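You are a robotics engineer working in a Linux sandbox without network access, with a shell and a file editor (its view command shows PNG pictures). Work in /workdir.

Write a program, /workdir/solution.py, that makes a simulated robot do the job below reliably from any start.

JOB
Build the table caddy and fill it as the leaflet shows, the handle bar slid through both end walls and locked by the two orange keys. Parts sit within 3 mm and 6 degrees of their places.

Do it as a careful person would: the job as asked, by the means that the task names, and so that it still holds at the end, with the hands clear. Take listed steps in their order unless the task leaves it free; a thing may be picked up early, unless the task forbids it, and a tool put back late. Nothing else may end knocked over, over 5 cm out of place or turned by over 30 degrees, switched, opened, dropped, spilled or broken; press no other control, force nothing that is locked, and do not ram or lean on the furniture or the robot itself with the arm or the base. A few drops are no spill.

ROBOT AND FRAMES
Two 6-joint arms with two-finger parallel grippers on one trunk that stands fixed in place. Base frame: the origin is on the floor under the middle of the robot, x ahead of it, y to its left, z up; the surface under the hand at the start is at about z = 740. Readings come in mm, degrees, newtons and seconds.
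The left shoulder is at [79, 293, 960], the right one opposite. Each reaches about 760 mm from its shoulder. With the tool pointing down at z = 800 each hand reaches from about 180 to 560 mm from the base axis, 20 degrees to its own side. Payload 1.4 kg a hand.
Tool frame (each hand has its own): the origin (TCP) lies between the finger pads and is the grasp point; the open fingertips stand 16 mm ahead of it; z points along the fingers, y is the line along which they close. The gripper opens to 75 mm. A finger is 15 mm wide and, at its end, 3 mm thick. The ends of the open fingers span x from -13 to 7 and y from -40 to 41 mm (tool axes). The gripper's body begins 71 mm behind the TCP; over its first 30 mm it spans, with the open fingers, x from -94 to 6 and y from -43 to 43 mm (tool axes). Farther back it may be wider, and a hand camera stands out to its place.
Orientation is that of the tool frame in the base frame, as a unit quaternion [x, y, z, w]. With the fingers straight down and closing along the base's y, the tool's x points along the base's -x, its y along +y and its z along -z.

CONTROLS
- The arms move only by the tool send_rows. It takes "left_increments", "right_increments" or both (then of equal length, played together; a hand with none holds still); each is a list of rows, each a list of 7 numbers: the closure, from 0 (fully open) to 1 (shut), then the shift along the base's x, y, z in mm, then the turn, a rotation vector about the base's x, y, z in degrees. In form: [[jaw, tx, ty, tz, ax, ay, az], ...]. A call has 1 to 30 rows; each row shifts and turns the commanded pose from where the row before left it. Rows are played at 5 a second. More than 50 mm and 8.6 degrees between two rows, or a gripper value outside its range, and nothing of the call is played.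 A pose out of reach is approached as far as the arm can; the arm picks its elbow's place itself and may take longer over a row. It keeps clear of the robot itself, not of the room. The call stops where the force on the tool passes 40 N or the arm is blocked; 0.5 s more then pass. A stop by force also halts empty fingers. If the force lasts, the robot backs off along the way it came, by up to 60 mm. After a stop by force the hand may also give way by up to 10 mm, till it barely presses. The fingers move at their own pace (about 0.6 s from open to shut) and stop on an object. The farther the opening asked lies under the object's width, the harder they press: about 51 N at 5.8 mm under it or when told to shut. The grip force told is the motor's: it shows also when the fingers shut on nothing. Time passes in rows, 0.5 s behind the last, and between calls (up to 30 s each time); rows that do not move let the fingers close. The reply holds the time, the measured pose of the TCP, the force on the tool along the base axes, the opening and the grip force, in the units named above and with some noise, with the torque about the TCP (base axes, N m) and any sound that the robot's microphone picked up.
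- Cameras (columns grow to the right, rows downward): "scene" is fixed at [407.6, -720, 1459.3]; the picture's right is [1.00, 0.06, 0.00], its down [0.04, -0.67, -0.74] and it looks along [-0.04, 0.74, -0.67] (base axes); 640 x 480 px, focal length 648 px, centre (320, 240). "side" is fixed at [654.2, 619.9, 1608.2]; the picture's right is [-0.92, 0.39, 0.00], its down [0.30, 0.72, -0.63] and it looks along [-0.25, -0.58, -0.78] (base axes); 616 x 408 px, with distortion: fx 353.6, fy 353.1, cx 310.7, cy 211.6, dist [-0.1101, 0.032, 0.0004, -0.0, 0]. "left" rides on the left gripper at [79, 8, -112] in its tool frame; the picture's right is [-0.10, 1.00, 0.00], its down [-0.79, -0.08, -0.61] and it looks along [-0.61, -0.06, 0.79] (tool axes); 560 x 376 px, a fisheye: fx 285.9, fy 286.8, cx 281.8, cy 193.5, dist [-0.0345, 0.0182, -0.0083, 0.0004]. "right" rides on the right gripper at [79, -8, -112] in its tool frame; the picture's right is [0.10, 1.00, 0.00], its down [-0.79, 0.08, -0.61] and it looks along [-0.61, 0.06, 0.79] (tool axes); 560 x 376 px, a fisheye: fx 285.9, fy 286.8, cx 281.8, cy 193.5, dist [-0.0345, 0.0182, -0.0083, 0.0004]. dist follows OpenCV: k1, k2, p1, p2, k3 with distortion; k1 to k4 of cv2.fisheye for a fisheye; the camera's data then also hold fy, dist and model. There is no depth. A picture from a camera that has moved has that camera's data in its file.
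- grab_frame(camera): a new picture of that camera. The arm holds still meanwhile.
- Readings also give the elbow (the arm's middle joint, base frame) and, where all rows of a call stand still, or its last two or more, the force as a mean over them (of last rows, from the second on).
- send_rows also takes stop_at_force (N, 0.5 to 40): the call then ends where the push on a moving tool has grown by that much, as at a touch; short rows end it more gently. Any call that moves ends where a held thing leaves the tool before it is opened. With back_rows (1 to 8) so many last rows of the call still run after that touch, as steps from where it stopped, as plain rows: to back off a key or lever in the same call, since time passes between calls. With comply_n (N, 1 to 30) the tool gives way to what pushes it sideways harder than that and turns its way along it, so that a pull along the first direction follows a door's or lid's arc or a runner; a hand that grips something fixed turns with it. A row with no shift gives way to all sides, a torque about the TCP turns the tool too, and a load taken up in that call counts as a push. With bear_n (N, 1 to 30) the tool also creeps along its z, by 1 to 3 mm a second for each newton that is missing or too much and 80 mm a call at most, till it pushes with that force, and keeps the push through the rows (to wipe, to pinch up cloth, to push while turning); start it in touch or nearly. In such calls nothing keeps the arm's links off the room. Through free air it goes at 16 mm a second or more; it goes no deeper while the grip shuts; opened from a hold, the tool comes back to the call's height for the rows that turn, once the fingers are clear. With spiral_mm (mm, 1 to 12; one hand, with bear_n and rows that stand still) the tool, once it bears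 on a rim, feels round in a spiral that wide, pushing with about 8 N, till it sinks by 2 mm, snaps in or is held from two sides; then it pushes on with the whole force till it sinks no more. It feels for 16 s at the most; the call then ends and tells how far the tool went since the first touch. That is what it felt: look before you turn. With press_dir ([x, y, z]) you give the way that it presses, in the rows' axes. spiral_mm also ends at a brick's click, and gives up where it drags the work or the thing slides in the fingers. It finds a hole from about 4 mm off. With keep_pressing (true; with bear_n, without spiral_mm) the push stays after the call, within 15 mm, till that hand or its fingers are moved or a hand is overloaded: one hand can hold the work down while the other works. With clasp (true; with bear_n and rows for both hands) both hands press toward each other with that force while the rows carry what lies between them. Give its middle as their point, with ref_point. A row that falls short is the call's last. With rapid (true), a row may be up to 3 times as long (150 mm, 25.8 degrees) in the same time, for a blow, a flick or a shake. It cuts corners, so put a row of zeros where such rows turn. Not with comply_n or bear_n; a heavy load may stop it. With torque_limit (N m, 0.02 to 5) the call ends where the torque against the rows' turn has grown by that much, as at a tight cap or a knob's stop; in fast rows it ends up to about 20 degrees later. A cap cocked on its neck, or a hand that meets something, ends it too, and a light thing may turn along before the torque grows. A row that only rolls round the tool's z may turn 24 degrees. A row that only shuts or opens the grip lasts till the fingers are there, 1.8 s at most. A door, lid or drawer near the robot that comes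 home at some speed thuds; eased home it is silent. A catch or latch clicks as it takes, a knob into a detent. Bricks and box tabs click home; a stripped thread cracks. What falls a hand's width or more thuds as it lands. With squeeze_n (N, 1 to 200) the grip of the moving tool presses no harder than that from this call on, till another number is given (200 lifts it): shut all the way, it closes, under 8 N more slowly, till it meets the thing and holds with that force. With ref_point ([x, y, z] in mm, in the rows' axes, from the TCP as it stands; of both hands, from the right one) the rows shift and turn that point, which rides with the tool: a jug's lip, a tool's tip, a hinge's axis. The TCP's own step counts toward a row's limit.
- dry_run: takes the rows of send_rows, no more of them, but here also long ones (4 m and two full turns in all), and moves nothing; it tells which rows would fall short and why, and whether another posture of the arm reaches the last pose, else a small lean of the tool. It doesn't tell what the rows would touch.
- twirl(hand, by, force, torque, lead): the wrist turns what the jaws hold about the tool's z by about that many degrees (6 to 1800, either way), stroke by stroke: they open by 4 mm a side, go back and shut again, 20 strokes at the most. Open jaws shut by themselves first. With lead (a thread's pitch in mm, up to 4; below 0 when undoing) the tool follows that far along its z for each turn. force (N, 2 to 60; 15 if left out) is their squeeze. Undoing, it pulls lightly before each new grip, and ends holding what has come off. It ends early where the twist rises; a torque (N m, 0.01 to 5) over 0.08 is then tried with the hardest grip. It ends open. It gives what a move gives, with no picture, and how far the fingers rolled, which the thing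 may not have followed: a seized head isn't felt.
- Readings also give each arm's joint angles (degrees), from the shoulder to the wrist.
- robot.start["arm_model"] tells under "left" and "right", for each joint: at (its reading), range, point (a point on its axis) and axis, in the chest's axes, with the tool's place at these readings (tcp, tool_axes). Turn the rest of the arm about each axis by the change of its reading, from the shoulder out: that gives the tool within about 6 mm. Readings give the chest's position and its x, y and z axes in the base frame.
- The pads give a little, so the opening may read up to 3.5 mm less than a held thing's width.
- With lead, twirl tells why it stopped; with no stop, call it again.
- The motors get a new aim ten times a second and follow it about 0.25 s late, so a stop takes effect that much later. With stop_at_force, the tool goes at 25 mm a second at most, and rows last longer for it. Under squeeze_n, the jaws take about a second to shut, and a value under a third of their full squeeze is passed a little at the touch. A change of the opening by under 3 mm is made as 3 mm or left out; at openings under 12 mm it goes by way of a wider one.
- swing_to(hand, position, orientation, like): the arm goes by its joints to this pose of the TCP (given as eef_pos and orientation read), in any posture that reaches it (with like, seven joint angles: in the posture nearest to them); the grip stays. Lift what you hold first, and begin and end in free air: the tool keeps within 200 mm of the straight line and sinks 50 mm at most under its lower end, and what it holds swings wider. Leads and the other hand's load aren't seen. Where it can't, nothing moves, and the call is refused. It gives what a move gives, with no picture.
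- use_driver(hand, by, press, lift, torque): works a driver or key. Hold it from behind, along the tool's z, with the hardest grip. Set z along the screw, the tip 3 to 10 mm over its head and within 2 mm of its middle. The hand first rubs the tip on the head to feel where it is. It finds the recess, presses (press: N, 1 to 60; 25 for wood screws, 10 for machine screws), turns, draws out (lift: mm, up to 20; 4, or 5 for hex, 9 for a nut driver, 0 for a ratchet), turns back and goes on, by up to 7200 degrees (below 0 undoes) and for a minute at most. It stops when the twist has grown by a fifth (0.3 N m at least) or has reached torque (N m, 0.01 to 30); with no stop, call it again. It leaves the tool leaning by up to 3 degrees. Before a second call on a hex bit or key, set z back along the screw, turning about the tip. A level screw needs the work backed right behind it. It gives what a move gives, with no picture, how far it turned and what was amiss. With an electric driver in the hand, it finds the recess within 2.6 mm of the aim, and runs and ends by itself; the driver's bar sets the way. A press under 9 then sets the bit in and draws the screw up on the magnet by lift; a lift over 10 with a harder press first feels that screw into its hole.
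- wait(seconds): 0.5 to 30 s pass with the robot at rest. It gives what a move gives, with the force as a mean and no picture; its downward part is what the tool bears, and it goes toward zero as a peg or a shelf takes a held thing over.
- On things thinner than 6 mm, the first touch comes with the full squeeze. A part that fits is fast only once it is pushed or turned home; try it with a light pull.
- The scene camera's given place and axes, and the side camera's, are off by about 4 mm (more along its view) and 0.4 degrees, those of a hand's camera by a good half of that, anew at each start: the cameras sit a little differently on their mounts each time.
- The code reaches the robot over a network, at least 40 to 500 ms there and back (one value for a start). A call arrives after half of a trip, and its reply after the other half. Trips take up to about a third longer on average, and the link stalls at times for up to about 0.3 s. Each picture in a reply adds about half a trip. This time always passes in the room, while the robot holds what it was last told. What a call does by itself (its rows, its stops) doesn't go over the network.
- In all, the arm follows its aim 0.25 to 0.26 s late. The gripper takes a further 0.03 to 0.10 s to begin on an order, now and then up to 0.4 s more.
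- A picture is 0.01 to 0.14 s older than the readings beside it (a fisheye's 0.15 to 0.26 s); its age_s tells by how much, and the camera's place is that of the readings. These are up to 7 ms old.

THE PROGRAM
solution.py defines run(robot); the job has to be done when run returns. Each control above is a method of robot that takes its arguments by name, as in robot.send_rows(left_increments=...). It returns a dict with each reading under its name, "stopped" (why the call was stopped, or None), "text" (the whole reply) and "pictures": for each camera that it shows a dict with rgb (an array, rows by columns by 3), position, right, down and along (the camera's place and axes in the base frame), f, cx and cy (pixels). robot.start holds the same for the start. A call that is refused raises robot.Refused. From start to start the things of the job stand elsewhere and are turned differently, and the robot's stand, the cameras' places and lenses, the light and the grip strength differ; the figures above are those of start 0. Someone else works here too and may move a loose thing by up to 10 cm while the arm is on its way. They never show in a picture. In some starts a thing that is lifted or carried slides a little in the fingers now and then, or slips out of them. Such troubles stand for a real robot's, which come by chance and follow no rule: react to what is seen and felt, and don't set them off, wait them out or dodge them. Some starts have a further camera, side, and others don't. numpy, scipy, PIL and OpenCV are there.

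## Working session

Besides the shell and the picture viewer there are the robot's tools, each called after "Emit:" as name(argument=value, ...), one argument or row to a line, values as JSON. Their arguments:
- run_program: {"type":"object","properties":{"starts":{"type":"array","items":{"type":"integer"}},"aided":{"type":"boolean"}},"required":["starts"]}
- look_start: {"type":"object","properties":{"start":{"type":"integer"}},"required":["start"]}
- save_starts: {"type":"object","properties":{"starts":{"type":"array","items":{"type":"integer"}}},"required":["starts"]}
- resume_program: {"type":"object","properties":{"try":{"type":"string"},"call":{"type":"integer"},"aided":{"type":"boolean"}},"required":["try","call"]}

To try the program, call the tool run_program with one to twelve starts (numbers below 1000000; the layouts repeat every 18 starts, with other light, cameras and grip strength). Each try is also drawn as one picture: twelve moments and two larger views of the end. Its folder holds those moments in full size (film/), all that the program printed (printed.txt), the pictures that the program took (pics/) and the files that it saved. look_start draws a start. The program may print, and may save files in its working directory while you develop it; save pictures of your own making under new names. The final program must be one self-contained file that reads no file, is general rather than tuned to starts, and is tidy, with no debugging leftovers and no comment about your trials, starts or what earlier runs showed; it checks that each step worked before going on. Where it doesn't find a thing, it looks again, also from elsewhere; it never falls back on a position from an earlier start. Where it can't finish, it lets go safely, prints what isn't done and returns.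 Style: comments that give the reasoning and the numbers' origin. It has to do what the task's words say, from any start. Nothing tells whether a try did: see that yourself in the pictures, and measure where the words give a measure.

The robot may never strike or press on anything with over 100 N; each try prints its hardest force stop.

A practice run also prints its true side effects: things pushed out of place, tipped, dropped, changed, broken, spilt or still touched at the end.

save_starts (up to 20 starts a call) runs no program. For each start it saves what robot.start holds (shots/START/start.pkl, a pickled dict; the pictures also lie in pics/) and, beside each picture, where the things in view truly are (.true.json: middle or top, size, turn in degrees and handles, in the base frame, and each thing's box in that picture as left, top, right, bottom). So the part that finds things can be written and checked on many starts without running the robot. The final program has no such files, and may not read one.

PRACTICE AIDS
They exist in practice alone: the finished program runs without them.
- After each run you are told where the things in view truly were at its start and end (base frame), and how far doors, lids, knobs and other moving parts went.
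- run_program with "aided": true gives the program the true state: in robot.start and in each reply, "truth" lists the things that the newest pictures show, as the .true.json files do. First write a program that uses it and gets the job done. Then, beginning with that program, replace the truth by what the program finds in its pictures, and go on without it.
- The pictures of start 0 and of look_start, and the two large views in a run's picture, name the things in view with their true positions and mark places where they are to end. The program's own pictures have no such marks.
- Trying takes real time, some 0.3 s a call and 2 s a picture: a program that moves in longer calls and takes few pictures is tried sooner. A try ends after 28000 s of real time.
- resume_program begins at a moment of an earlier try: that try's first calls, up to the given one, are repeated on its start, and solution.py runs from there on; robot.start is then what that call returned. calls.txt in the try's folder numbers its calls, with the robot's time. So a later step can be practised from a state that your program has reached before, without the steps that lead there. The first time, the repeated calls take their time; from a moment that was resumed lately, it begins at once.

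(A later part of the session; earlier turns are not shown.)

```bash
cd /workdir; cat dev/s85_build.py
```

```text
from s82_site import *

# ---------------------------------------------------------------- the job's steps

SEATED = np.array([0.3, 0.3, 0.5, 0.7, 0.2, 0.2])    # a sheet's play in the caddy
SLIDING = np.array([1.5, 0.3, 0.3, 0.5, 0.1, 0.1])   # the bar's in its slots
IN_HOLE = np.array([0.3, 0.3, 0.5, 2, 2, 2])         # a key's in the bar


class Slots:
    """The line through the slots of the two end walls, as a host for the bar."""

    def __init__(self, base, ends):
        self.base, self.ends = base, ends

    def pose(self):
        base = self.base.pose()
        slots = sorted((put(inv(base) @ end.pose(), (0, 0, BAR_Z)) for end in self.ends), key=lambda slot: slot[0])
        return base @ pose(np.mean(slots, 0) * (0, 1, 1), turn(np.cross(X, unit(slots[1] - slots[0]))))


class Builder(Planner):
    def __init__(self, robot):
        super().__init__(robot)
        self.todo = self.steps()

    def pass_gate(self, hand, seat, out, gate, depth=5):
        """Move the load toward its seat past the distance `gate`, at which it may catch on a rim. out: the way back.

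        The arm's friction scatters each try by about as much as the fit forgives, so it draws back and tries again."""
        part = hand.load
        for attempt in range(12):
            aside = self.rng.normal(0, 0.15 * attempt * (attempt > 1), 3) * (1 - out ** 2)   # the estimate itself may be a little off
            hand.arrive(seat.tool(part, (gate + 4) * out + aside))
            self.inspect(hand)
            hand.arrive(seat.tool(part, (gate + 4) * out + aside))
            before = seat.offset(part)   # dev
            hand.trace([seat.tool(part, far * out + aside) for far in np.linspace(gate + 2, gate - depth, 5)], pressed=True)
            self.disturb()
            self.note("gate", gate, before, seat.offset(part))
            # The table backs the caddy, so the readings tell for a sheet. The bar may push the caddy along, and a bottle may swing aside.
            if out[2] == 0 or part.round or seat.offset(part)[2] > gate - depth / 2:
                self.base.loosen(flat(2 * abs(out[0]), 0))
                self.inspect(hand)
                self.note("   seen", seat.offset(part))
            offset = seat.offset(part)[:3]
            if offset @ out < gate - depth / 2 and np.linalg.norm(np.cross(offset, out)) < 5:
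                return
        raise Trouble(f"the {part.name} doesn't go in")

    def push_home(self, hand, seat, push=4):
        """Aim below the seat: the arm gives way by a millimetre for each 1.7 N. Gives the height that is left."""
        part = hand.load
        for deeper in (0, 3, 6):
            hand.glide(seat.tool(part, -(push + deeper) * Z), 4, pressed=True)
            self.disturb()
            if seat.offset(part)[2] > 0.6:
                self.inspect(hand)
            self.note("home", seat.offset(part))
            if seat.offset(part)[2] < 0.8:
                break
        return max(seat.offset(part)[2], 0)

    def stands(self, part, views):
        """Whether these fresh pictures show a part that was let go, at or near where it was left."""
        return max(self.refit(views, part, [flat(3, 0), flat(7, 0)] if part.round else [free(2, 1.5), free(5, 4)])) > SEEN

    def measure(self, part, seat):
        """Look from both hands how far from its seat a part is that was let go."""
        if not self.stands(part, [self.look(hand) for hand in self.hands]):
            part.lose()
            raise Trouble(f"the {part.name} isn't where it was put")
        self.note("checked", part.name, seat.offset(part))
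        return seat.offset(part)

    def check(self, part, seat):
        offset = self.measure(part, seat)
        if np.linalg.norm(offset[:3]) > 2.2 or np.linalg.norm(offset[3:]) > 4:   # within what the job allows, less the estimate's error
            raise Trouble(f"the {part.name} doesn't sit at its place")

    def fit_sheet(self, part, seat):
        """Tabs may catch on their slots; notches first on the walls' tops, then on the walls' own notches."""
        gates = [8.5] if part in self.walls else [48, 26]
        hand, seat, out = self.bring(part, seat)
        self.observe(hand, seat, out, gates[0] + 4)
        for gate in gates:
            self.pass_gate(hand, seat, out, gate)
        left = self.push_home(hand, seat)   # where a finger was in the way, the sheet drops the rest when it is let go
        self.release(hand, seat.host, seat.local, SEATED + (0, 0, left, 0, left / 3, 0))
        self.check(part, seat)

    def set_down(self, hand, seat):
        """A bottle has 4 mm of play in its cell, so it is centred just above the floor. If it were pressed on it, the wrist would skid."""
        part = hand.load
        for height in (1.2, 1.5, 2, 2.5, 3, 3):
            hand.glide(seat.tool(part, height * Z), 2)
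            self.note("down", seat.offset(part))
            if np.linalg.norm(seat.offset(part)[:2]) < 0.9:
                break
        self.release(hand, seat.host, seat.local @ pose(seat.offset(part)[:3] * (1, 1, 0)), flat(1.5, 0))

    def fit_bottle(self, part, seat):
        """In the hand a bottle's tilt is hard to see. Once it stands, its cap tells its place well, and it is shifted by what is left."""
        if part.parent is not self.base:
            hand, seat, out = self.bring(part, seat)
            self.observe(hand, seat, out, 52)
            self.pass_gate(hand, seat, out, 48)
            hand.arrive(seat.tool(part, 7 * Z))
            self.inspect(hand)
            self.set_down(hand, seat)
        for good_enough in (1.4, 1.7, 2.0):
            if np.linalg.norm(self.measure(part, seat)[:2]) < good_enough:
                return
            self.note("TRIM")
            hand = self.grasp(part, seat)
            seat = Seat(self.base, level(*seat.local[:3, 3], yaw_of(inv(self.base.pose()) @ part.pose())))
            hand.glide(shifted(hand.pose(), 4 * Z), 2)
            self.set_down(hand, seat)
        self.check(part, seat)

    def fit_bar(self):
        """The bar's tip meets the near wall 148 mm and the far wall 36 mm before home; between, it goes in short stages."""
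        part = self.bar
        hand, seat, out = self.bring(part, Seat(Slots(self.base, self.ends), np.eye(4)))
        for gate, stops in ((148, (135, 105, 75, 48)), (36, (22, 1.5))):
            self.observe(hand, seat, out, gate + 4, (gate - 89) * out)
            self.pass_gate(hand, seat, out, gate, 7.5)   # deep, since a wall that is hit leans away by 2 mm
            for far in stops:
                hand.glide(seat.tool(part, far * out), 4, pressed=True)
                self.disturb(flat(2, 1))
                self.inspect(hand)
                self.note("slid", far, seat.offset(part), self.base.pose()[:2, 3])
                if seat.offset(part)[:3] @ out > far + 4:
                    raise Trouble("the handle bar sticks")
        self.release(hand, self.base, inv(self.base.pose()) @ seat.pose() @ pose(seat.offset(part)[:3] * X), SLIDING)
        for hand in self.hands:
            self.look(hand)
        self.note("bar", seat.offset(part), self.spare(1), self.spare(-1))

    def spare(self, side):
        """The gap between the end wall and a key in the bar's hole; side: which end of the bar, in its own axes."""
        bar = self.bar.pose()
        return KEY_X - 6 - max(side * put(inv(bar) @ end.pose(), (0, 0, BAR_Z))[0] for end in self.ends)

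    def fit_key(self, part, side):
        """The end wall stands 10 mm above the bar and close by the hole, so the key passes its top a little farther out."""
        hand, seat, out = self.bring(part, Seat(self.bar, level(side * KEY_X, 0, 3, 90)))
        self.observe(hand, seat, out, 21)
        outward = seat.local[:3, :3].T @ (side * X)
        self.note("spare", self.spare(side), self.spare(-side))
        for height in (32, 22):
            hand.arrive(seat.tool(part, height * Z + max(3.5 - self.spare(side), 0) * outward))
        self.pass_gate(hand, seat, out, 17)
        self.push_home(hand, seat, 2)
        if not any(key.parent is self.bar for key in self.keys):
            self.bare_hole(hand, seat, side)
        elif abs(self.off_centre()) > 0.7:   # back to the middle, which sets the walls upright
            self.shift_bar(hand, seat, -self.off_centre() - 0.7 * np.sign(self.off_centre()))
        self.release(hand, seat.host, seat.local, IN_HOLE)
        self.check(part, seat)
        if all(key.parent is self.bar for key in self.keys):
            self.centre_bar(part, seat)

    def bare_hole(self, hand, seat, side):
        """Push the bar on by the key at this side, until its other hole stands clear of the wall. The arm gives way."""
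        for beyond in (0.5, 1.0, 2.0, 3.0):
            if self.spare(-side) < 0.5:
                self.shift_bar(hand, seat, -side * (max(self.spare(side), 0) + beyond))

    def fit_second_key(self, part, first):
        side = np.sign(first.local()[0, 3])
        if self.spare(-side) < -0.3:
            seat = Seat(self.bar, first.anchor)
            hand = self.grasp(first, seat)
            self.bare_hole(hand, seat, side)
            self.release(hand, seat.host, seat.local, IN_HOLE)
        self.fit_key(part, -side)

    def off_centre(self):
        """How far the bar is from the caddy's middle, along its own x."""
        return -(inv(self.bar.pose()) @ self.base.pose())[0, 3]

    def shift_bar(self, hand, seat, by):
        """Push the bar along its slots by the key that is in hand."""
        key, bar = hand.load, self.bar
        hand.glide(shifted(seat.tool(key, 0.5 * Z), by * bar.pose()[:3, 0]), 2, pressed=True)
        moved = (inv(bar.pose()) @ key.pose())[0, 3] - seat.local[0, 3]
        bar.attach(self.base, bar.local() @ pose(moved * X), SLIDING)
        self.disturb(flat(1, 0.5))
        self.inspect(hand)
        self.note("pushed", round(by, 1), seat.offset(key), bar.local()[:3, 3], round(self.spare(1), 1), round(self.spare(-1), 1))

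    def review(self, parts, height):
        """Look at the caddy from both hands, each from where the parts' places over the base show best at this height."""
        lower, top = [self.base, *self.walls, self.cross], put(self.base.pose(), height * Z)[2]
        groups = [(placed(self.family(part)), placed(lower), self.bodies(self.family(part) + lower), np.r_[part.pose()[:2, 3], top]) for part in parts]
        self.disturb()
        for hand in self.hands:
            def doubt(tool):
                return max(np.sqrt(np.trace(np.linalg.inv(self.insight(hand, tool, *group))[:2, :2])) for group in groups)

            self.vantage(hand, put(self.base.pose(), 75 * Z), doubt, self.swept(self.partner(hand)))
        return [self.look(hand) for hand in self.hands]

    def review_bottles(self):
        """The bottles stand loose, and the end walls will hem them in. One that was nudged since it was placed is done again."""
        seats = [(part, local) for part, local in self.steps() if part.round and part.parent is self.base]
        for part, _ in seats:
            part.loosen(flat(0.8, 0))
        views = self.review([part for part, _ in seats], 75)
        for part, local in seats:
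            if not self.stands(part, views):
                part.lose()
            self.note("review", part.name, part.known() and Seat(self.base, local).offset(part)[:2])
            if not part.known() or np.linalg.norm(Seat(self.base, local).offset(part)[:2]) > 2.2:
                self.todo.insert(0, (part, local))
        if not all(part.known() for part in self.bottles):
            self.regroup()

    def centre_bar(self, key, seat):
        """Leaning walls let the locked bar sit up to 3.3 mm off the middle. It is pushed back by a key."""
        for beyond in (0.5, 1.0, 1.5, 2.0):
            self.bar.loosen(SLIDING)
            self.review([self.bar], BAR_Z)
            self.note("review", round(self.off_centre(), 1), self.bar.doubt(self.base))
            if abs(self.off_centre()) < 1.4:
                return
            hand = self.grasp(key, seat)
            self.shift_bar(hand, seat, -self.off_centre() - beyond * np.sign(self.off_centre()))
            self.release(hand, seat.host, seat.local, IN_HOLE)
        raise Trouble("the handle bar doesn't stay in the middle")

    def fit(self, part, local):
        if part is self.bar:
            self.fit_bar()
        elif part in self.keys:
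            other = self.keys[part is self.keys[0]]
            if other.parent is self.bar:
                self.fit_second_key(part, other)
            else:
                self.fit_key(part, max((1, -1), key=self.spare))
        elif part.round:
            self.fit_bottle(part, Seat(self.base, local))
        else:
            self.fit_sheet(part, Seat(self.base, local))

    def regroup(self):
        """After trouble: get both hands clear, draw the empty ones back, and find what was dropped."""
        for hand in self.hands:
            self.get_clear(hand)
        for hand in self.hands:
            if hand.load is None:
                self.go(hand, REST)
        if self.bar.parent is self.base:
            self.bar.loosen(3 * SLIPPING)
        for part, _ in self.steps():
            if part.last_seen is not None and not part.known():
                for thing in (self.base, self.bar, *self.bottles):   # it may have hit something loose
                    if thing.known() and thing.parent is None:
                        thing.loosen(flat(3, 2 * (not thing.round)))
                self.recover(part)

    def persist(self, step, *arguments):
        """Do a step; after trouble, start it afresh."""
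        for attempt in range(7):
            try:
                if attempt:
                    self.regroup()
                return step(*arguments)
            except (Trouble, self.robot.Refused, np.linalg.LinAlgError) as trouble:
                reason = str(trouble)
                self.note("TROUBLE", trouble)
        raise Trouble(reason)

    def fit_up_to(self, last):
        while self.todo and self.todo[0][0] is not last:
            self.persist(self.fit, *self.todo[0])
            self.mark(self.todo[0][0].name)
            del self.todo[0]

    def build(self):
        self.persist(self.survey)
        self.mark("survey")
        if not any(self.persist(self.place_base) for _ in range(5)):
            raise Trouble("can't bring the base to a good place")
        self.mark("base")
        self.fit_up_to(self.ends[0])
        self.persist(self.review_bottles)
        self.fit_up_to(None)

    def put_down(self, hand):
        """Leave a load on a free place on the table, or else on whatever lies right below it."""
        try:
            self.set_aside(hand.load, [self.base.pose()])
        except Trouble:
            if hand.load is not None:
                hand.glide(shifted(hand.pose(), (TABLE - hand.pose()[2, 3] + 20) * Z), 4, pressed=True, stop_at_force=15)
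                hand.load = None

    def withdraw(self):
        """End with both hands empty and clear of everything."""
        for hand in self.hands:
            self.get_clear(hand)
            if hand.load is not None:
                self.put_down(hand)
                self.get_clear(hand)
        for hand in self.hands:
            self.go(hand, REST)


def run(robot):
    builder = Builder(robot)
    try:
        builder.build()
        print("The caddy is built and filled.")
    except Trouble as trouble:
        print(f"Stopped: {trouble}. Not done: {', '.join(part.name for part, _ in builder.todo)}.")
    for _ in range(3):
        try:
            return builder.withdraw()
        except (Trouble, robot.Refused) as trouble:
            print(f"While drawing back: {trouble}.")
```

```bash
cd /workdir; export OMP_NUM_THREADS=1; (timeout 500 python tmp/fake.py 14 15 > tmp/f1.txt 2>&1 &) ; cat tmp/fd6.py; ls runs | tail -30; timeout 400 python tmp/fd6.py q 0 1 2 2>&1 | tail -40; cat tmp/f1.txt
```

```text
from fd5 import *
Workshop.note=lambda self,*a: print(*a) if VERB else 0
VERB=sys.argv[1]=='v'
for s in map(int,sys.argv[2:]):
    w,V=load(s); dx,dy=SH[s]; T=truth(s); t0=time.time()
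    def ov(h,j):
        if j: raise Trouble('again')
        return V
    w.overlook=ov
    try: w.survey()
    except Trouble as e: print(e)
    o=[]
    for t,tr in [(w.left_rack,(470+dx,250+dy,-90)),(w.right_rack,(470+dx,-155+dy,-90)),(w.key_block,(385+dx,-295+dy,-90)),(w.base,np.array(T['caddy base'])[[0,1,3]]),(w.bar,(325+dx,-130+dy,-90))]+[(b,T[b.name][:2]) for b in w.bottles]:
        o.append(t.name[:4]+(' %.0f,%.0f'%tuple(t.pose()[:2,3]-tr[:2])+(' %.0fd'%wrap(yaw_of(t.pose())-tr[2],180) if len(tr)>2 else '') if t.known() else ' ???'))
    print(s,'%.0fs'%(time.time()-t0),' | '.join(o),'front',w.front-dx,flush=True)
035_start13
036_start16
037_start24
037_start28
037_start30
038_start24
038_start31
038_start35
038_start39
039_start20
039_start21
039_start22
039_start23
040_start31
041_start31
042_start31
043_start31
044_start39
045_start42
045_start45
045_start48
045_start49
046_start40
046_start46
046_start52
046_start53
047_start41
047_start43
047_start44
047_start47
0 12s left -7,-3 0d | righ -6,-1 0d | key  -5,-1 0d | base -7,-2 1d | hand -5,-3 0d | salt -8,-3 | pepp -8,-2 | sauc -6,-3 | must -8,-3 front 190.0
1 12s left 6,-5 -0d | righ 3,-4 -0d | key  3,-3 -0d | base 5,-3 -1d | hand 4,2 -2d | salt 4,-5 | pepp 6,-5 | sauc 4,-4 | must 6,-6 front 203.0
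2 13s left 2,-2 -0d | righ 0,-1 -0d | key  -0,-0 -0d | base 1,-1 -1d | hand 1,-0 -0d | salt 3,-3 | pepp 1,-2 | sauc 3,-2 | must 3,-2 front 197.0
```

```bash
cd /workdir; cat dev/s20_view.py; cat dev/s40_belief.py
```

```text
from s10_shapes import *

# ---------------------------------------------------------------- pictures and edges

TABLE = 740.0
# Which blend of red, green and blue falls across an edge: greenness, yellowness, brightness. The first
# two are nil for both the cut edges and the table, so a thin strip of cut edge doesn't mislead them.
SIGNS = np.float32([(-1, 1, 0), (1, 0, -1), (1 / 3, 1 / 3, 1 / 3)])


def soft(value, none, full):
    return np.clip((value - none) / (full - none), 0, 1)


class View:
    """One picture with its lens, and how well each pixel matches each paint. first: an earlier view of that camera, from above."""

    def __init__(self, picture, first=None):
        self.told = pose(picture["position"], Rotation.from_matrix(
            np.c_[picture["right"], picture["down"], picture["along"]]).as_matrix())
        self.pose = self.told
        self.focal = np.array([picture["f"], picture.get("fy", picture["f"])], float)
        self.centre = np.array([picture["cx"], picture["cy"]], float)
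        self.dist = np.r_[picture.get("dist", []), np.zeros(5)][:5]
        self.fisheye = picture.get("model") == "fisheye"
        self.raw = np.asarray(picture["rgb"])[..., :3].astype(np.float32)
        self.size = np.array(self.raw.shape[1::-1])
        self.shown, self.support = {}, {}   # for each thing that was fitted: how many of its edge points should show, and the share found
        self.fitted = []   # dev
        self.white = self.table_colour()
        if first is not None:   # from low down the table may be hidden or in shadow; the camera's tint and exposure hardly change
            self.white = first.white * max(self.white[1] / first.white[1], 0.85)
        self.judge_colours()

    def pixels(self, points):
        p = (np.asarray(points, float) - self.pose[:3, 3]) @ self.pose[:3, :3]
        k = self.dist
        if self.fisheye:
            radius = np.hypot(p[..., 0], p[..., 1]) + 1e-9
            angle = np.arctan2(radius, p[..., 2])
            a2 = np.minimum(angle, 1.3) ** 2
            flat = p[..., :2] * (angle * (1 + a2 * (k[0] + a2 * (k[1] + a2 * (k[2] + a2 * k[3])))) / radius)[..., None]
        else:
            flat = p[..., :2] / np.maximum(p[..., 2:], 1e-3)
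            r2 = np.minimum(np.sum(flat ** 2, -1, keepdims=True), 1.5)
            flat = flat * (1 + r2 * (k[0] + r2 * (k[1] + r2 * k[4])))
        return flat * self.focal + self.centre

    def rays(self, pixels):
        flat = (np.asarray(pixels, float) - self.centre) / self.focal
        seen = np.linalg.norm(flat, axis=-1, keepdims=True) + 1e-9
        a, k = seen, self.dist
        for _ in range(5):
            a2 = a * a
            a = seen / (1 + a2 * (k[0] + a2 * (k[1] + a2 * ((k[2] + a2 * k[3]) if self.fisheye else k[4]))))
        angle = a if self.fisheye else np.arctan(a)
        return np.concatenate([flat / seen * np.sin(angle), np.cos(angle)], -1) @ self.pose[:3, :3].T

    def inside(self, pixels, margin=4):
        # a fisheye's picture ends in a circle of about 300 px
        return (np.all((pixels > margin) & (pixels < self.size - 1 - margin), -1)
                & (np.linalg.norm(pixels - self.centre, axis=-1) < (290 if self.fisheye else 1e4)))

    def table_colour(self):
        """The brightest and bluest third of what lies where the table should be: wood and floor are yellower."""
        spots = self.pixels(np.stack(np.meshgrid(np.arange(290, 640, 5.0), np.arange(-450, 450, 5.0), TABLE), -1).reshape(-1, 3))
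        spots = np.int32(spots[self.inside(spots)])
        colours = (self.raw[spots[:, 1], spots[:, 0]] if len(spots) > 100 else self.raw[::4, ::4].reshape(-1, 3)) + 1
        pale = colours.min(1)
        return np.median(colours[pale >= np.percentile(pale, 70)], 0)

    def judge_colours(self):
        self.image = self.raw / np.float32(self.white)
        red, green, blue = cv2.split(cv2.GaussianBlur(self.image, (0, 0), 0.6) + 0.02)
        self.noise = 0.75 * np.median(np.linalg.norm(np.diff(cv2.blur(self.image, (2, 3))[::3, ::2], axis=1), axis=2))
        self.warm, self.cool, self.bright = warm, cool, bright = np.log(red / green), np.log(blue / green), green
        neutral = soft(np.abs(warm), 0.25, 0.15) * soft(np.abs(cool), 0.25, 0.15)
        self.match = np.zeros((HIDDEN + 1,) + green.shape, np.float32)
        self.match[GREEN] = soft(warm, -0.1, -0.3)
        self.match[WOOD] = soft(cool, -0.2, -0.35) * soft(warm, -0.05, 0.05) * soft(warm, 0.5, 0.35) * soft(bright, 0.1, 0.18)
        self.match[ORANGE] = soft(cool, -0.3, -0.5) * soft(warm, 0.3, 0.45) * soft(bright, 0.06, 0.12)
        self.match[GREY] = neutral * soft(bright, 0.12, 0.2) * soft(bright, 0.75, 0.6)
        self.match[CUT] = soft(bright, 0.36, 0.24) * soft(warm, -0.2, -0.05)
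        self.match[RED] = soft(warm, 0.5, 0.8) * soft(cool, -0.45, -0.3)
        self.match[YELLOW] = soft(cool, -0.6, -0.9) * soft(warm, 0.55, 0.4) * soft(warm, -0.1, 0.0)
        # The table is dark too in the arms' shadow, so black is what is darker than its surroundings.
        around = np.clip(cv2.blur(cv2.dilate(cv2.blur(bright, (5, 5)), np.ones((21, 21))), (15, 15)), 0.45, 0.76)
        self.match[BLACK] = soft(np.abs(warm), 0.35, 0.25) * soft(np.abs(cool), 0.4, 0.3) * soft(bright / around, 0.72, 0.55)
        self.match[WHITE] = neutral * soft(bright, 0.3, 0.45)

    def prepare_search(self, robot):
        """Mark what the robot's bodies leave in sight, and how clearly each pixel lies on an edge, and of which direction."""
        clear = np.isinf(self.render(robot)[0]) & self.inside(np.stack(np.meshgrid(*map(np.arange, self.size)), -1), 0)
        self.clear = cv2.erode(np.uint8(clear), np.ones((9, 9)))[None]
        smooth = cv2.GaussianBlur(self.image, (0, 0), 1.0)
        dx, dy = (cv2.Sobel(smooth, cv2.CV_32F, *order) / 8 for order in ((1, 0), (0, 1)))
        power = np.mean(dx * dx + dy * dy, 2)
        power += 6 * np.percentile(power[self.clear[0] > 0], 25) + 0.002 ** 2   # an edge has to stand out of the grain
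        self.grain = np.array([cv2.GaussianBlur(np.mean(part, 2) / power, (0, 0), 0.8) for part in (dx * dx - dy * dy, 2 * dx * dy)])

    def sees(self, pixels):
        return self.lookup(self.clear, 0, pixels) * self.inside(pixels, 1)

    def edge_evidence(self, points, along):
        """From -1 to 1: whether an edge runs through each point in that direction; and whether the point is in sight."""
        at = self.pixels(points)
        u, v = np.moveaxis(unit(self.pixels(points + along) - at), -1, 0)
        return self.lookup(self.grain, 0, at) * (v * v - u * u) - self.lookup(self.grain, 1, at) * 2 * u * v, self.sees(at)

    def lookup(self, maps, which, pixels):
        cell = np.int32(np.clip(pixels + 0.5, 0, self.size - 1))
        return maps[which, cell[..., 1], cell[..., 0]]

    def cast(self, bodies, rays):
        """Distance and paint of the nearest body along each ray."""
        far, paint = np.full(len(rays), np.inf), np.zeros(len(rays), int)
        for shape, place in bodies:
            back = inv(place @ shape.axes)
            distance, colour = shape.cast(put(back, self.pose[:3, 3]), rays @ back[:3, :3].T)
            nearer = distance < far
            far[nearer], paint[nearer] = distance[nearer], colour[nearer]
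        return far, paint

    def render(self, bodies):
        """The same for the whole picture, in blocks of 4 px."""
        grid = np.stack(np.meshgrid(*(np.arange(1.5, size + 1.5, 4) for size in self.size)), -1)
        return [np.kron(part.reshape(grid.shape[:2]), np.ones((4, 4)))[:self.size[1], :self.size[0]]
                for part in self.cast(bodies, self.rays(grid.reshape(-1, 2)))]

    def edges(self, bodies, count=None):
        """The edge points of the first `count` bodies that should show: body, place, direction, paint, sign."""
        eye, found = self.pose[:3, 3], [np.zeros((0, 11))]
        for index, (shape, place) in enumerate(bodies[:count]):
            if shape.marks is None:
                continue
            frame, marks = place @ shape.axes, shape.marks
            sight = unit(put(inv(frame), eye) - marks[:, :3])
            face, flank = np.sum(sight * marks[:, 6:9], 1), np.sum(sight * marks[:, 9:12], 1)
            outline = marks[:, 13] < 0
            shown = np.where(outline, face * flank < 0, (face > 0) | (flank > 0))
            paint = np.where(outline | (face > 0), marks[:, 12], CUT)
            # a step from the edge onto the face that shows
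            inward = -np.where((face > 0)[:, None], marks[:, 9:12], marks[:, 6:9])
            found.append(np.c_[np.full(len(marks), index), put(frame, marks[:, :3]), marks[:, 3:6] @ frame[:3, :3].T,
                               inward @ frame[:3, :3].T, paint][shown])
        found = np.vstack(found)
        found = found[self.inside(self.pixels(found[:, 1:4]))]
        points = found[:, 1:4]
        at = self.pixels(points)
        along = self.pixels(points + found[:, 4:7]) - at
        normal = unit(np.c_[along[:, 1], -along[:, 0]])
        normal *= -np.sign(np.sum(normal * (self.pixels(points + 0.1 * found[:, 7:10]) - at), 1))[:, None]
        probes = at + np.array([-0.4, -1.8, 0.6, 1.8])[:, None, None] * normal
        far, paints = (a.reshape(4, -1) for a in self.cast(bodies, self.rays(probes.reshape(-1, 2))))
        paint, distance = found[:, 10].astype(int), np.linalg.norm(points - eye, axis=1)
        clear = ((np.abs(far[0] - distance) < np.where(paint > CUT, 12, 6)) & (paints[0] == paint) & (paints[1] == paint)
                 & (far[2] > distance - 3) & (np.linalg.norm(along, axis=1) > 0.25)
                 & np.all((paints[2:] != paint) & (paints[2:] != HIDDEN), 0))
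        sign = np.select([paint == GREEN, (paint == WOOD) | (paint == ORANGE), paint > CUT], [0, 1, -1], 2)
        sense = np.where((paint == CUT) | ((paint == GREY) & (paints[3] == NOTHING)), -1.0, 1.0)
        clear &= (sign < 2) | ((paints[2] == paints[3]) & (np.isin(paints[3], (NOTHING, CUT)) | ((paints[3] == WOOD) & (paint == CUT))))
        return dict(body=found[clear, 0].astype(int), point=points[clear], at=at[clear], normal=normal[clear],
                    paint=paint[clear], sign=sign[clear], sense=sense[clear])

    def across(self, image, at, normal, steps):
        """Colours along a line across each edge; three lines side by side, against the grain of the picture."""
        line = np.float32(at[:, None] + steps[:, None] * normal[:, None])
        sideways = np.float32(np.c_[normal[:, 1], -normal[:, 0]])[:, None]
        return line, sum(cv2.remap(image, line + side * sideways, None, cv2.INTER_LINEAR, borderMode=cv2.BORDER_REPLICATE)
                         for side in (-0.8, 0, 0.8)) / 3

    def profile(self, edges, reach):
        """Steps across each edge, `reach` px either way; how the colour falls at each, and the trust (0..1) that the edge is there."""
        at, normal, paint = edges["at"], edges["normal"], edges["paint"][:, None]
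        steps = np.arange(-np.ceil(reach) - 2, np.ceil(reach) + 2.1, 0.5)
        line, colour = self.across(self.image, at, normal, steps)
        change = (colour[:, 2:-6] + colour[:, 3:-5] - colour[:, 5:-3] - colour[:, 6:-2]) / 2
        fall = np.where(edges["sign"][:, None] < 0, np.linalg.norm(change, axis=2) / 1.7,   # any change at a bottle's outline
                        np.sum(change * (SIGNS[edges["sign"]] * edges["sense"][:, None])[:, None], 2))
        match = self.lookup(self.match, paint, line)
        # A glossy bottle mirrors the room near its outline, and its own paint shows 7 mm farther in; the black one mirrors it all over.
        depth = 7 * self.focal[0] / np.linalg.norm(edges["point"] - self.pose[:3, 3], axis=1)
        deeper = self.lookup(self.match, paint, line[:, 4:-4] - (depth[:, None] * normal)[:, None])
        inner = np.maximum(np.maximum(match[:, 1:-7], match[:, :-8]), np.maximum(0.6 * (paint > CUT) * deeper, 0.45 * (paint == BLACK)))
        outer = np.minimum(match[:, 7:-1], match[:, 8:]) * np.select([paint == WHITE, paint == BLACK], [0, 0.5], 1)   # these two are all around
        trust = inner * (1 - 0.8 * outer) * soft(fall - self.noise * (paint > CUT), 0.008, 0.04)
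        trust[:, 1:-1] *= (fall[:, 1:-1] >= fall[:, :-2]) & (fall[:, 1:-1] > fall[:, 2:])
        trust[:, [0, -1]] = 0
        return steps[4:-4], fall, trust

    def seek(self, edges, reach):
        """The offset at which each edge is found, and its trust."""
        at, normal, (steps, fall, trust) = edges["at"], edges["normal"], self.profile(edges, reach)
        best = np.clip(np.argmax(trust * np.sqrt(np.abs(fall)) * np.exp(-(steps / reach) ** 2), 1), 1, len(steps) - 2)
        rows = np.arange(len(at))
        before, peak, after = fall[rows, best - 1], fall[rows, best], fall[rows, best + 1]
        offset = steps[best] + 0.25 * np.clip((after - before) / np.maximum(2 * peak - before - after, 1e-6), -1, 1)
        offset += self.halfway(at + offset[:, None] * normal, normal, np.isin(edges["sign"], (0, 1))) * (edges["paint"] != WHITE)
        return offset, trust[rows, best] * self.inside(at + offset[:, None] * normal, 2)

    def halfway(self, at, normal, coloured):
        """Where the light is half the inner colour: a lens blurs linear light, which makes bright things look larger."""
        light = self.across(self.image ** 2, at, normal, np.arange(-2.5, 2.6, 0.5))[1]
        inner, outer = light[:, :2].mean(1), light[:, -2:].mean(1)
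        share = np.sum(inner * outer, 1) / (np.sum(outer ** 2, 1) + 0.1 * np.sum(inner ** 2, 1) + 1e-9)
        key = inner - np.where(coloured, share, 1)[:, None] * outer
        part = np.sum((light[:, 2:-2] - outer[:, None]) * key[:, None], 2) / (np.sum((inner - outer) * key, 1)[:, None] + 1e-9)
        return np.clip((np.clip(part, 0, 1).sum(1) - 3.5) * 0.5, -0.8, 0.8)

    def slopes(self, points):
        """How far each point moves in the picture (px) for a twist of its body: points x 2 x 6."""
        at = self.pixels(points)
        push = np.stack([self.pixels(points + 0.1 * axis) - at for axis in (X, Y, Z)], 2) / 0.1
        return np.concatenate([push, np.cross(points[:, None], push)], 2)

    def hunt(self, edges, moves, spread, rng):
        """Random search, narrowing step by step, for where most edges have their paint inside and not outside.

        moves: the points' shifts in the picture (points x 2 x causes) for one sigma of each cause; spread: their size in px."""
        pick = np.unique(np.int32(np.linspace(0, len(moves) - 1, 140)))
        at, out, paint = np.float32(edges["at"][pick]), np.float32(edges["normal"][pick]), edges["paint"][pick]
        moves = np.float32(moves[pick].reshape(-1, moves.shape[2]).T)
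        # the steps shrink most along the causes that move the picture most
        power, ways = np.linalg.eigh(moves @ moves.T / len(pick))
        size = np.sqrt(np.maximum(power, 1e-9))
        glossy = np.all(paint > CUT)
        if glossy:
            offsets, _, trust = self.profile({key: value[pick] for key, value in edges.items()}, min(4 * spread, 60))
        tries, width = 1.3 * rng.standard_normal((int(np.clip(150 * spread, 400, 3000)), len(moves))), spread
        while True:
            spots = at + (np.float32(tries) @ moves).reshape(len(tries), -1, 2)
            score = -0.004 * np.sum(tries ** 2, 1)
            if glossy:
                near = cv2.blur(cv2.dilate(np.float32(trust), np.ones((1, 2 * int(np.clip(width / 2.5, 1, 5)) + 1))), (3, 1))
                score += near[np.arange(len(at)), np.clip(np.int32(2 * (np.sum((spots - at) * out, 2) - offsets[0]) + 0.5), 0, len(offsets) - 1)].mean(1)
            else:
                for probe in (1.5, np.clip(width / 3, 2.5, 7)):
                    score += np.mean(self.lookup(self.match, paint, spots - probe * out)
                                     * (1 - self.lookup(self.match, paint, spots + probe * out)), 1) / 2
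            best = tries[np.argsort(-score)[:20]]
            if width < 1.5:
                return best[0]
            width /= 1.8
            steps = rng.standard_normal((500, len(moves))) * np.minimum(0.45 * width / size, 0.5) @ ways.T
            tries = np.vstack([best, best[np.int32(20 * rng.random(500) ** 2)] + steps])
from s30_chain import *

# ---------------------------------------------------------------- what is believed about the scene

EXACT = np.zeros(6)
SEEN = 0.3   # a thing counts as seen if this share of its edges is found


def flat(mm, degrees):
    """Doubt about something that stands on a level surface."""
    return np.array([mm, mm, 0, 0, 0, degrees], float)


def free(mm, degrees):
    return np.array([mm] * 3 + [degrees] * 3, float)


class Frame:
    """A pose relative to a parent frame (or to the room), with six uncertain numbers of its own."""

    def __init__(self, belief, name="", shape=None):
        self.belief, self.name, self.shape = belief, name, shape
        self.slot = belief.extend(np.zeros(6), EXACT)
        self.parent, self.anchor = None, None

    def attach(self, parent, local, doubt):
        self.parent, self.anchor = parent, local
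        self.belief.renew(self.slot, 0, doubt)
        return self

    def spot(self, place, doubt, camera, height):
        """Put the frame where a camera sees it stand: if that camera is off, so is the frame, along the rays that meet `height`."""
        belief, slopes, point = self.belief, camera.slopes(), np.r_[place[:2, 3], height]
        self.attach(None, place, doubt)
        ray, moves = point - camera.pose()[:3, 3], slopes[:3] + np.cross(slopes[3:].T, point).T
        follows = np.zeros((6, len(belief.x)))
        follows[:2], follows[5] = (place[:3, :3].T @ (moves - np.outer(ray / ray[2], moves[2])))[:2], np.degrees(slopes[5]) * (doubt[5] > 0)
        belief.cov[self.slot] += follows @ belief.cov
        belief.cov[:, self.slot] += belief.cov @ follows.T

    def loosen(self, doubt, about=None):
        """Add doubt, along the frame's own axes or those of another pose."""
        spread = np.diag(doubt) if about is None else np.linalg.solve(twists(self.pose()), twists(about)) * doubt
        self.belief.cov[self.slot, self.slot] += spread @ spread.T

    def known(self):
        return self.anchor is not None and (self.parent is None or self.parent.known())

    def local(self):
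        return self.anchor @ nudge(self.belief.x[self.slot])

    def pose(self):
        return self.local() if self.parent is None else self.parent.pose() @ self.local()

    def slopes(self):
        """The frame's twist for each number of the belief."""
        slopes = np.zeros((6, len(self.belief.x))) if self.parent is None else self.parent.slopes()
        slopes[:, self.slot] += twists(self.pose())
        return slopes

    def doubt(self, other=None):
        """Sigmas of the pose along its own axes, relative to another frame."""
        slopes = np.linalg.solve(twists(self.pose()), self.slopes() - (0 if other is None else other.slopes()))
        return np.sqrt(np.maximum(np.diag(slopes @ self.belief.cov @ slopes.T), 0))


class Belief:
    """A Kalman filter over the arms' errors, the cameras' mounts and the poses of all things."""

    def __init__(self):
        self.x, self.cov = np.zeros(0), np.zeros((0, 0))
        self.rng = np.random.default_rng(0)

    def extend(self, mean, doubt):
        slot = slice(len(self.x), len(self.x) + len(mean))
        self.x, self.cov = np.r_[self.x, mean], np.pad(self.cov, (0, len(mean)))
        self.renew(slot, mean, doubt)
        return slot

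    def renew(self, slot, mean, doubt):
        self.x[slot], self.cov[slot], self.cov[:, slot] = mean, 0, 0
        self.cov[slot, slot] = np.diag(np.square(doubt))

    def relate(self, things, camera):
        """Each thing's motion against the camera, along its own axes, for each number of the belief."""
        seen_from = camera.slopes()
        return np.vstack([np.linalg.solve(twists(thing.pose()), thing.slopes() - seen_from) for thing in things])

    def outline(self, view, camera, things, others):
        """The things' edge points, with how they move in the picture when each thing moves along its axes."""
        view.pose = camera.pose()
        places = [thing.pose() for thing in things]
        edges = view.edges([(thing.shape, place) for thing, place in zip(things, places)] + others(things), len(things))
        slopes, moves = view.slopes(edges["point"]), np.zeros((len(edges["at"]), 2, 6 * len(things)))
        for i, place in enumerate(places):
            rows = edges["body"] == i
            moves[rows, :, 6 * i:6 * i + 6] = slopes[rows] @ twists(place)
        return edges, moves

    def fit(self, view, camera, things, others):
        """Update from one picture, the best known things first. Gives each visible thing's share of edges found.

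        others(things) lists all other bodies that may hide something."""
        support = {}
        while True:
            things = [thing for thing in things if thing not in support]
            if not things:
                return support
            edges, moves = self.outline(view, camera, things, others)
            visible = [i for i in range(len(things)) if np.sum(edges["body"] == i) >= 8]
            if not visible:
                return support
            relation = self.relate(things, camera)
            cov = relation @ self.cov @ relation.T

            def spreads(cov):
                blur = np.sqrt(np.maximum(np.sum(moves @ cov * moves, (1, 2)), 0))
                return {i: np.mean(blur[edges["body"] == i]) for i in visible}

            spread = spreads(cov)
            leader = min(visible, key=lambda i: (spread[i] + 1) / np.sum(edges["body"] == i) ** 0.25)
            own = slice(6 * leader, 6 * leader + 6)
            left = spreads(cov - cov[:, own] @ np.linalg.solve(cov[own, own] + 1e-6 * np.eye(6), cov[own]))
            batch = [things[i] for i in visible if left[i] < 2.0]   # all that is fixed once the leader is
            support.update(self.settle(view, camera, batch, others))

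    def settle(self, view, camera, things, others):
        """Fit things that move together. If the picture doesn't bear the fit out, the belief stays as it was."""
        start, count = self.x.copy(), 6 * len(things)
        edges, moves = self.outline(view, camera, things, others)
        relation = self.relate(things, camera)
        cov = relation @ self.cov @ relation.T
        spread = np.mean(np.sqrt(np.maximum(np.sum(moves @ cov * moves, (1, 2)), 0)))
        if spread > 2:
            power, ways = np.linalg.eigh(cov)
            keep = power > 1e-3
            causes = view.hunt(edges, moves @ (ways[:, keep] * np.sqrt(power[keep])), spread, self.rng)
            self.x = start + self.cov @ relation.T @ (ways[:, keep] / np.sqrt(power[keep])) @ causes
        for reach in (6, 3.5, 2.2, 2) if spread > 1 else (3.5, 2):
            edges, moves = self.outline(view, camera, things, others)
            if len(moves) == 0:
                self.x = start
                view.shown.update(dict.fromkeys(things, 0))
                return dict.fromkeys(things, 0.0)
            offset, trust = view.seek(edges, reach)
            # Besides the poses, each kind of edge may look a little fat or thin, and each shape is a little off its drawing.
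            slopes = np.c_[np.sum(moves * edges["normal"][:, :, None], 1), edges["sign"][:, None] == np.arange(-1, 3)]
            relation = np.vstack([self.relate(things, camera), np.zeros((4, len(start)))])
            cov = relation @ self.cov @ relation.T + np.diag(np.r_[np.tile(free(0.06, 0.05), len(things)), [0.4, 0.2, 0.2, 0.2]] ** 2)
            prior, step = np.linalg.inv(cov), np.zeros(count + 4)
            moved = relation @ (self.x - start)
            for width in (0.45 * reach, 0.3 * reach, 0.25 * reach, 0.25 * reach):
                weight = trust / (1 + ((offset - slopes @ step) / width) ** 2) / 0.55 ** 2
                after = np.linalg.inv(slopes.T @ (slopes * weight[:, None]) + prior)
                step = after @ (slopes.T @ (weight * offset) - prior @ moved)
            gain = self.cov @ relation.T @ prior
            self.x = start + gain @ (moved + step)
        found = (trust > 0.3) & (np.abs(offset - slopes @ step) < 0.8)
        view.shown.update({thing: max(np.sum(edges["body"] == i), 8) for i, thing in enumerate(things)})
        support = {thing: np.sum(found[edges["body"] == i]) / view.shown[thing] for i, thing in enumerate(things)}
        view.fitted.append(dict(edges, found=found, trust=trust, miss=offset - slopes @ step))   # dev
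        missing = [thing for thing in things if support[thing] < SEEN]
        if missing:
            self.x = start
            rest = [thing for thing in things if thing not in missing]
            support.update(self.settle(view, camera, rest, others) if rest else {})
        else:
            self.cov = self.cov - gain @ (cov - after) @ gain.T
            self.cov = (self.cov + self.cov.T) / 2
        view.pose = camera.pose()
        return support


class Linkage:
    """Where an arm's tool truly is: the readings' angles are off by a few degrees, and the wrist sags."""

    def __init__(self, belief, chain):
        self.belief, self.chain, self.q, self.memo = belief, chain, None, None
        self.root = Frame(belief).attach(None, pose(chain.root), free(12, 0.7))
        self.offsets = belief.extend(np.zeros(6), np.full(6, 2.8))
        self.sag = belief.extend([0, 0.06, 0, 1, 1, 0], [0, 0.15, 0.4, 0.5, 0.5, 0])   # degrees per N m
        self.play = belief.extend(np.zeros(6), EXACT)

    def known(self):
        return True

    def read(self, q):
        """Take new readings. The gears' play is open again in each joint that moved, and the rest drifts a little."""
        moved = np.full(6, 90.0) if self.q is None else np.abs(q - self.q)
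        self.q, self.memo, belief, keep = q, None, self.belief, np.exp(-moved / 0.5)
        belief.x[self.play] *= keep
        belief.cov[self.play] *= keep[:, None]
        belief.cov[:, self.play] *= keep
        belief.cov[self.play, self.play] += np.diag((1 - keep ** 2) * np.array([0.1, 0.06, 0.08, 0.1, 0.15, 0.15]) ** 2)
        belief.cov[self.offsets, self.offsets] += np.eye(6) * 0.01 ** 2 * moved.max() / 10

    def errors(self, q):
        x = self.belief.x
        return x[self.offsets] + x[self.sag] * self.chain.loads(q) + x[self.play]

    def footing(self):
        return self.root.pose() @ pose(-self.chain.root)

    def place(self, q):
        """As Chain.place, but as things truly are at these readings."""
        footing = self.footing()
        tool, points, axes = self.chain.place(q + self.errors(q))
        return footing @ tool, put(footing, points), axes @ footing[:3, :3].T

    def pose(self):
        if self.memo is None or not np.array_equal(self.memo[0], self.belief.x):
            self.memo = self.belief.x.copy(), self.place(self.q)[0]
        return self.memo[1]

    def solve(self, tool):
        """The readings at which the tool truly stands at these poses."""
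        true = self.chain.solve(inv(self.footing()) @ tool)
        return true - self.errors(true - self.belief.x[self.offsets])

    def slopes(self):
        footing, slopes = self.footing(), self.root.slopes()
        joints = twists(footing) @ np.diag([1, 1, 1, *np.degrees([1, 1, 1])]) @ self.chain.twists(self.q + self.errors(self.q))
        slopes[:, self.offsets], slopes[:, self.play], slopes[:, self.sag] = joints, joints, joints * self.chain.loads(self.q)
        return slopes
```

```bash
cd /workdir; export OMP_NUM_THREADS=1; timeout 500 python tmp/fd6.py v 3 4 5 6 7 8 2>&1 | grep -E "borne|^[0-9]|again|can't" | tail -60; cat tmp/f1.txt
```

```text
      borne out [0.73 0.77 0.79 0.82 0.   0.97 0.77]
      borne out [0.   0.   0.91 0.81 0.76 0.76 0.95]
      borne out [0.83 0.95 0.94 0.76 0.95 0.   0.98]
      borne out [1.   0.58 0.78 0.56 0.8  0.65 0.86]
3 13s left -1,-0 0d | righ 0,1 0d | key  1,1 0d | base -0,-0 0d | hand 1,-1 0d | salt -1,-0 | pepp -2,-1 | sauc -2,-1 | must -1,-1 front 196.5
      borne out [0.   0.   0.64 0.   0.61 0.6  0.55]
      borne out [0.   0.58 0.95 0.95 0.98 0.79 0.69]
      borne out [0.   0.   0.75 0.   0.71 0.64 0.86]
      borne out [0.   0.58 0.87 0.57 0.83 0.   0.88]
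4 12s left -5,2 -0d | righ -8,2 -1d | key  -10,3 -1d | base -6,4 -1d | hand -7,5 -1d | salt -6,4 | pepp -3,2 | sauc -4,4 | must -3,3 front 190.0
      borne out [0.   0.   0.71 0.5  0.73 0.38 0.6 ]
      borne out [0.   0.   0.97 0.   1.   0.59 0.59]
      borne out [0.73 1.   0.72 0.69 0.77 0.73 0.9 ]
      borne out [0.   1.   0.71 1.   0.74 0.65 0.58]
5 12s left -2,1 -0d | righ -3,1 -0d | key  -3,2 -0d | base -3,1 0d | hand -2,3 -0d | salt -2,4 | pepp -2,2 | sauc -2,2 | must -1,2 front 194.5
      borne out [0.72 0.82 0.61 0.53 0.73 0.55 0.49]
      borne out [0.   0.7  0.85 0.96 0.93 0.72 0.63]
      borne out [0.   0.   0.68 0.59 0.73 0.72 0.91]
      borne out [0.7  0.64 0.89 0.61 0.8  0.71 0.76]
6 12s left -7,-2 0d | righ -3,-1 0d | key  -3,-1 0d | base -4,-1 0d | hand -4,-1 0d | salt -5,-1 | pepp -5,-1 | sauc -5,-1 | must -6,-1 front 191.0
      borne out [0.   0.   0.7  0.   0.71 0.78 0.64]
      borne out [1.   0.8  0.   0.93 0.   1.   0.8 ]
      borne out [1.   0.   0.71 0.76 0.89 0.7  0.67]
      borne out [0.   0.   0.89 0.   0.93 0.73 0.54]
7 13s left -2,1 -0d | righ -4,2 -0d | key  -5,2 -0d | base -3,1 -1d | hand -3,3 -0d | salt -0,2 | pepp -2,0 | sauc -3,3 | must -2,2 front 193.0
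      borne out [0.   0.   0.87 0.   1.   0.93 0.95]
      borne out [0.   0.   0.85 0.   0.93 0.88 0.91]
      borne out [0.93 0.76 0.   0.82 0.   0.89 0.81]
      borne out [0.   0.58 0.89 0.7  0.88 0.58 0.77]
8 12s left 3,-2 0d | righ 3,-1 -0d | key  3,-1 -0d | base 3,-2 0d | hand 3,-1 0d | salt 4,-2 | pepp 4,-1 | sauc 3,-2 | must 4,-2 front 199.0
start 14 ok cpu 56 robot 725 views 203 272 303 192 285 274 252 251 280 263 290 199 294 190
     after survey move base left [280. -34.] -45
     TOUCH after side wall left side wall -0.7 glide release
     TOUCH after cross divider right tabbed divider -0.5 travel go
```

```bash
cd /workdir; sleep 20; cat tmp/f1.txt; mkdir -p tmp/dev_048; cp dev/*.py tmp/dev_048/; cat solution.py
```

```text
start 14 ok cpu 56 robot 725 views 203 272 303 192 285 274 252 251 280 263 290 199 294 190
     after survey move base left [280. -34.] -45
     TOUCH after side wall left side wall -0.7 glide release
     TOUCH after cross divider right tabbed divider -0.5 travel go
start 15 ok cpu 84 robot 798 views 272 235 275 203 217 257 197 219 249 275 221 283 197 182
     after survey move base left [325. 110.] 165
     TOUCH after cross divider left side wall -1.6 travel go
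     after end wall TROUBLE no free way for the left hand
import sys; sys.path.insert(0,'/workdir/dev')
from harness import *
@main
def run(robot):
    B.run(robot)
```

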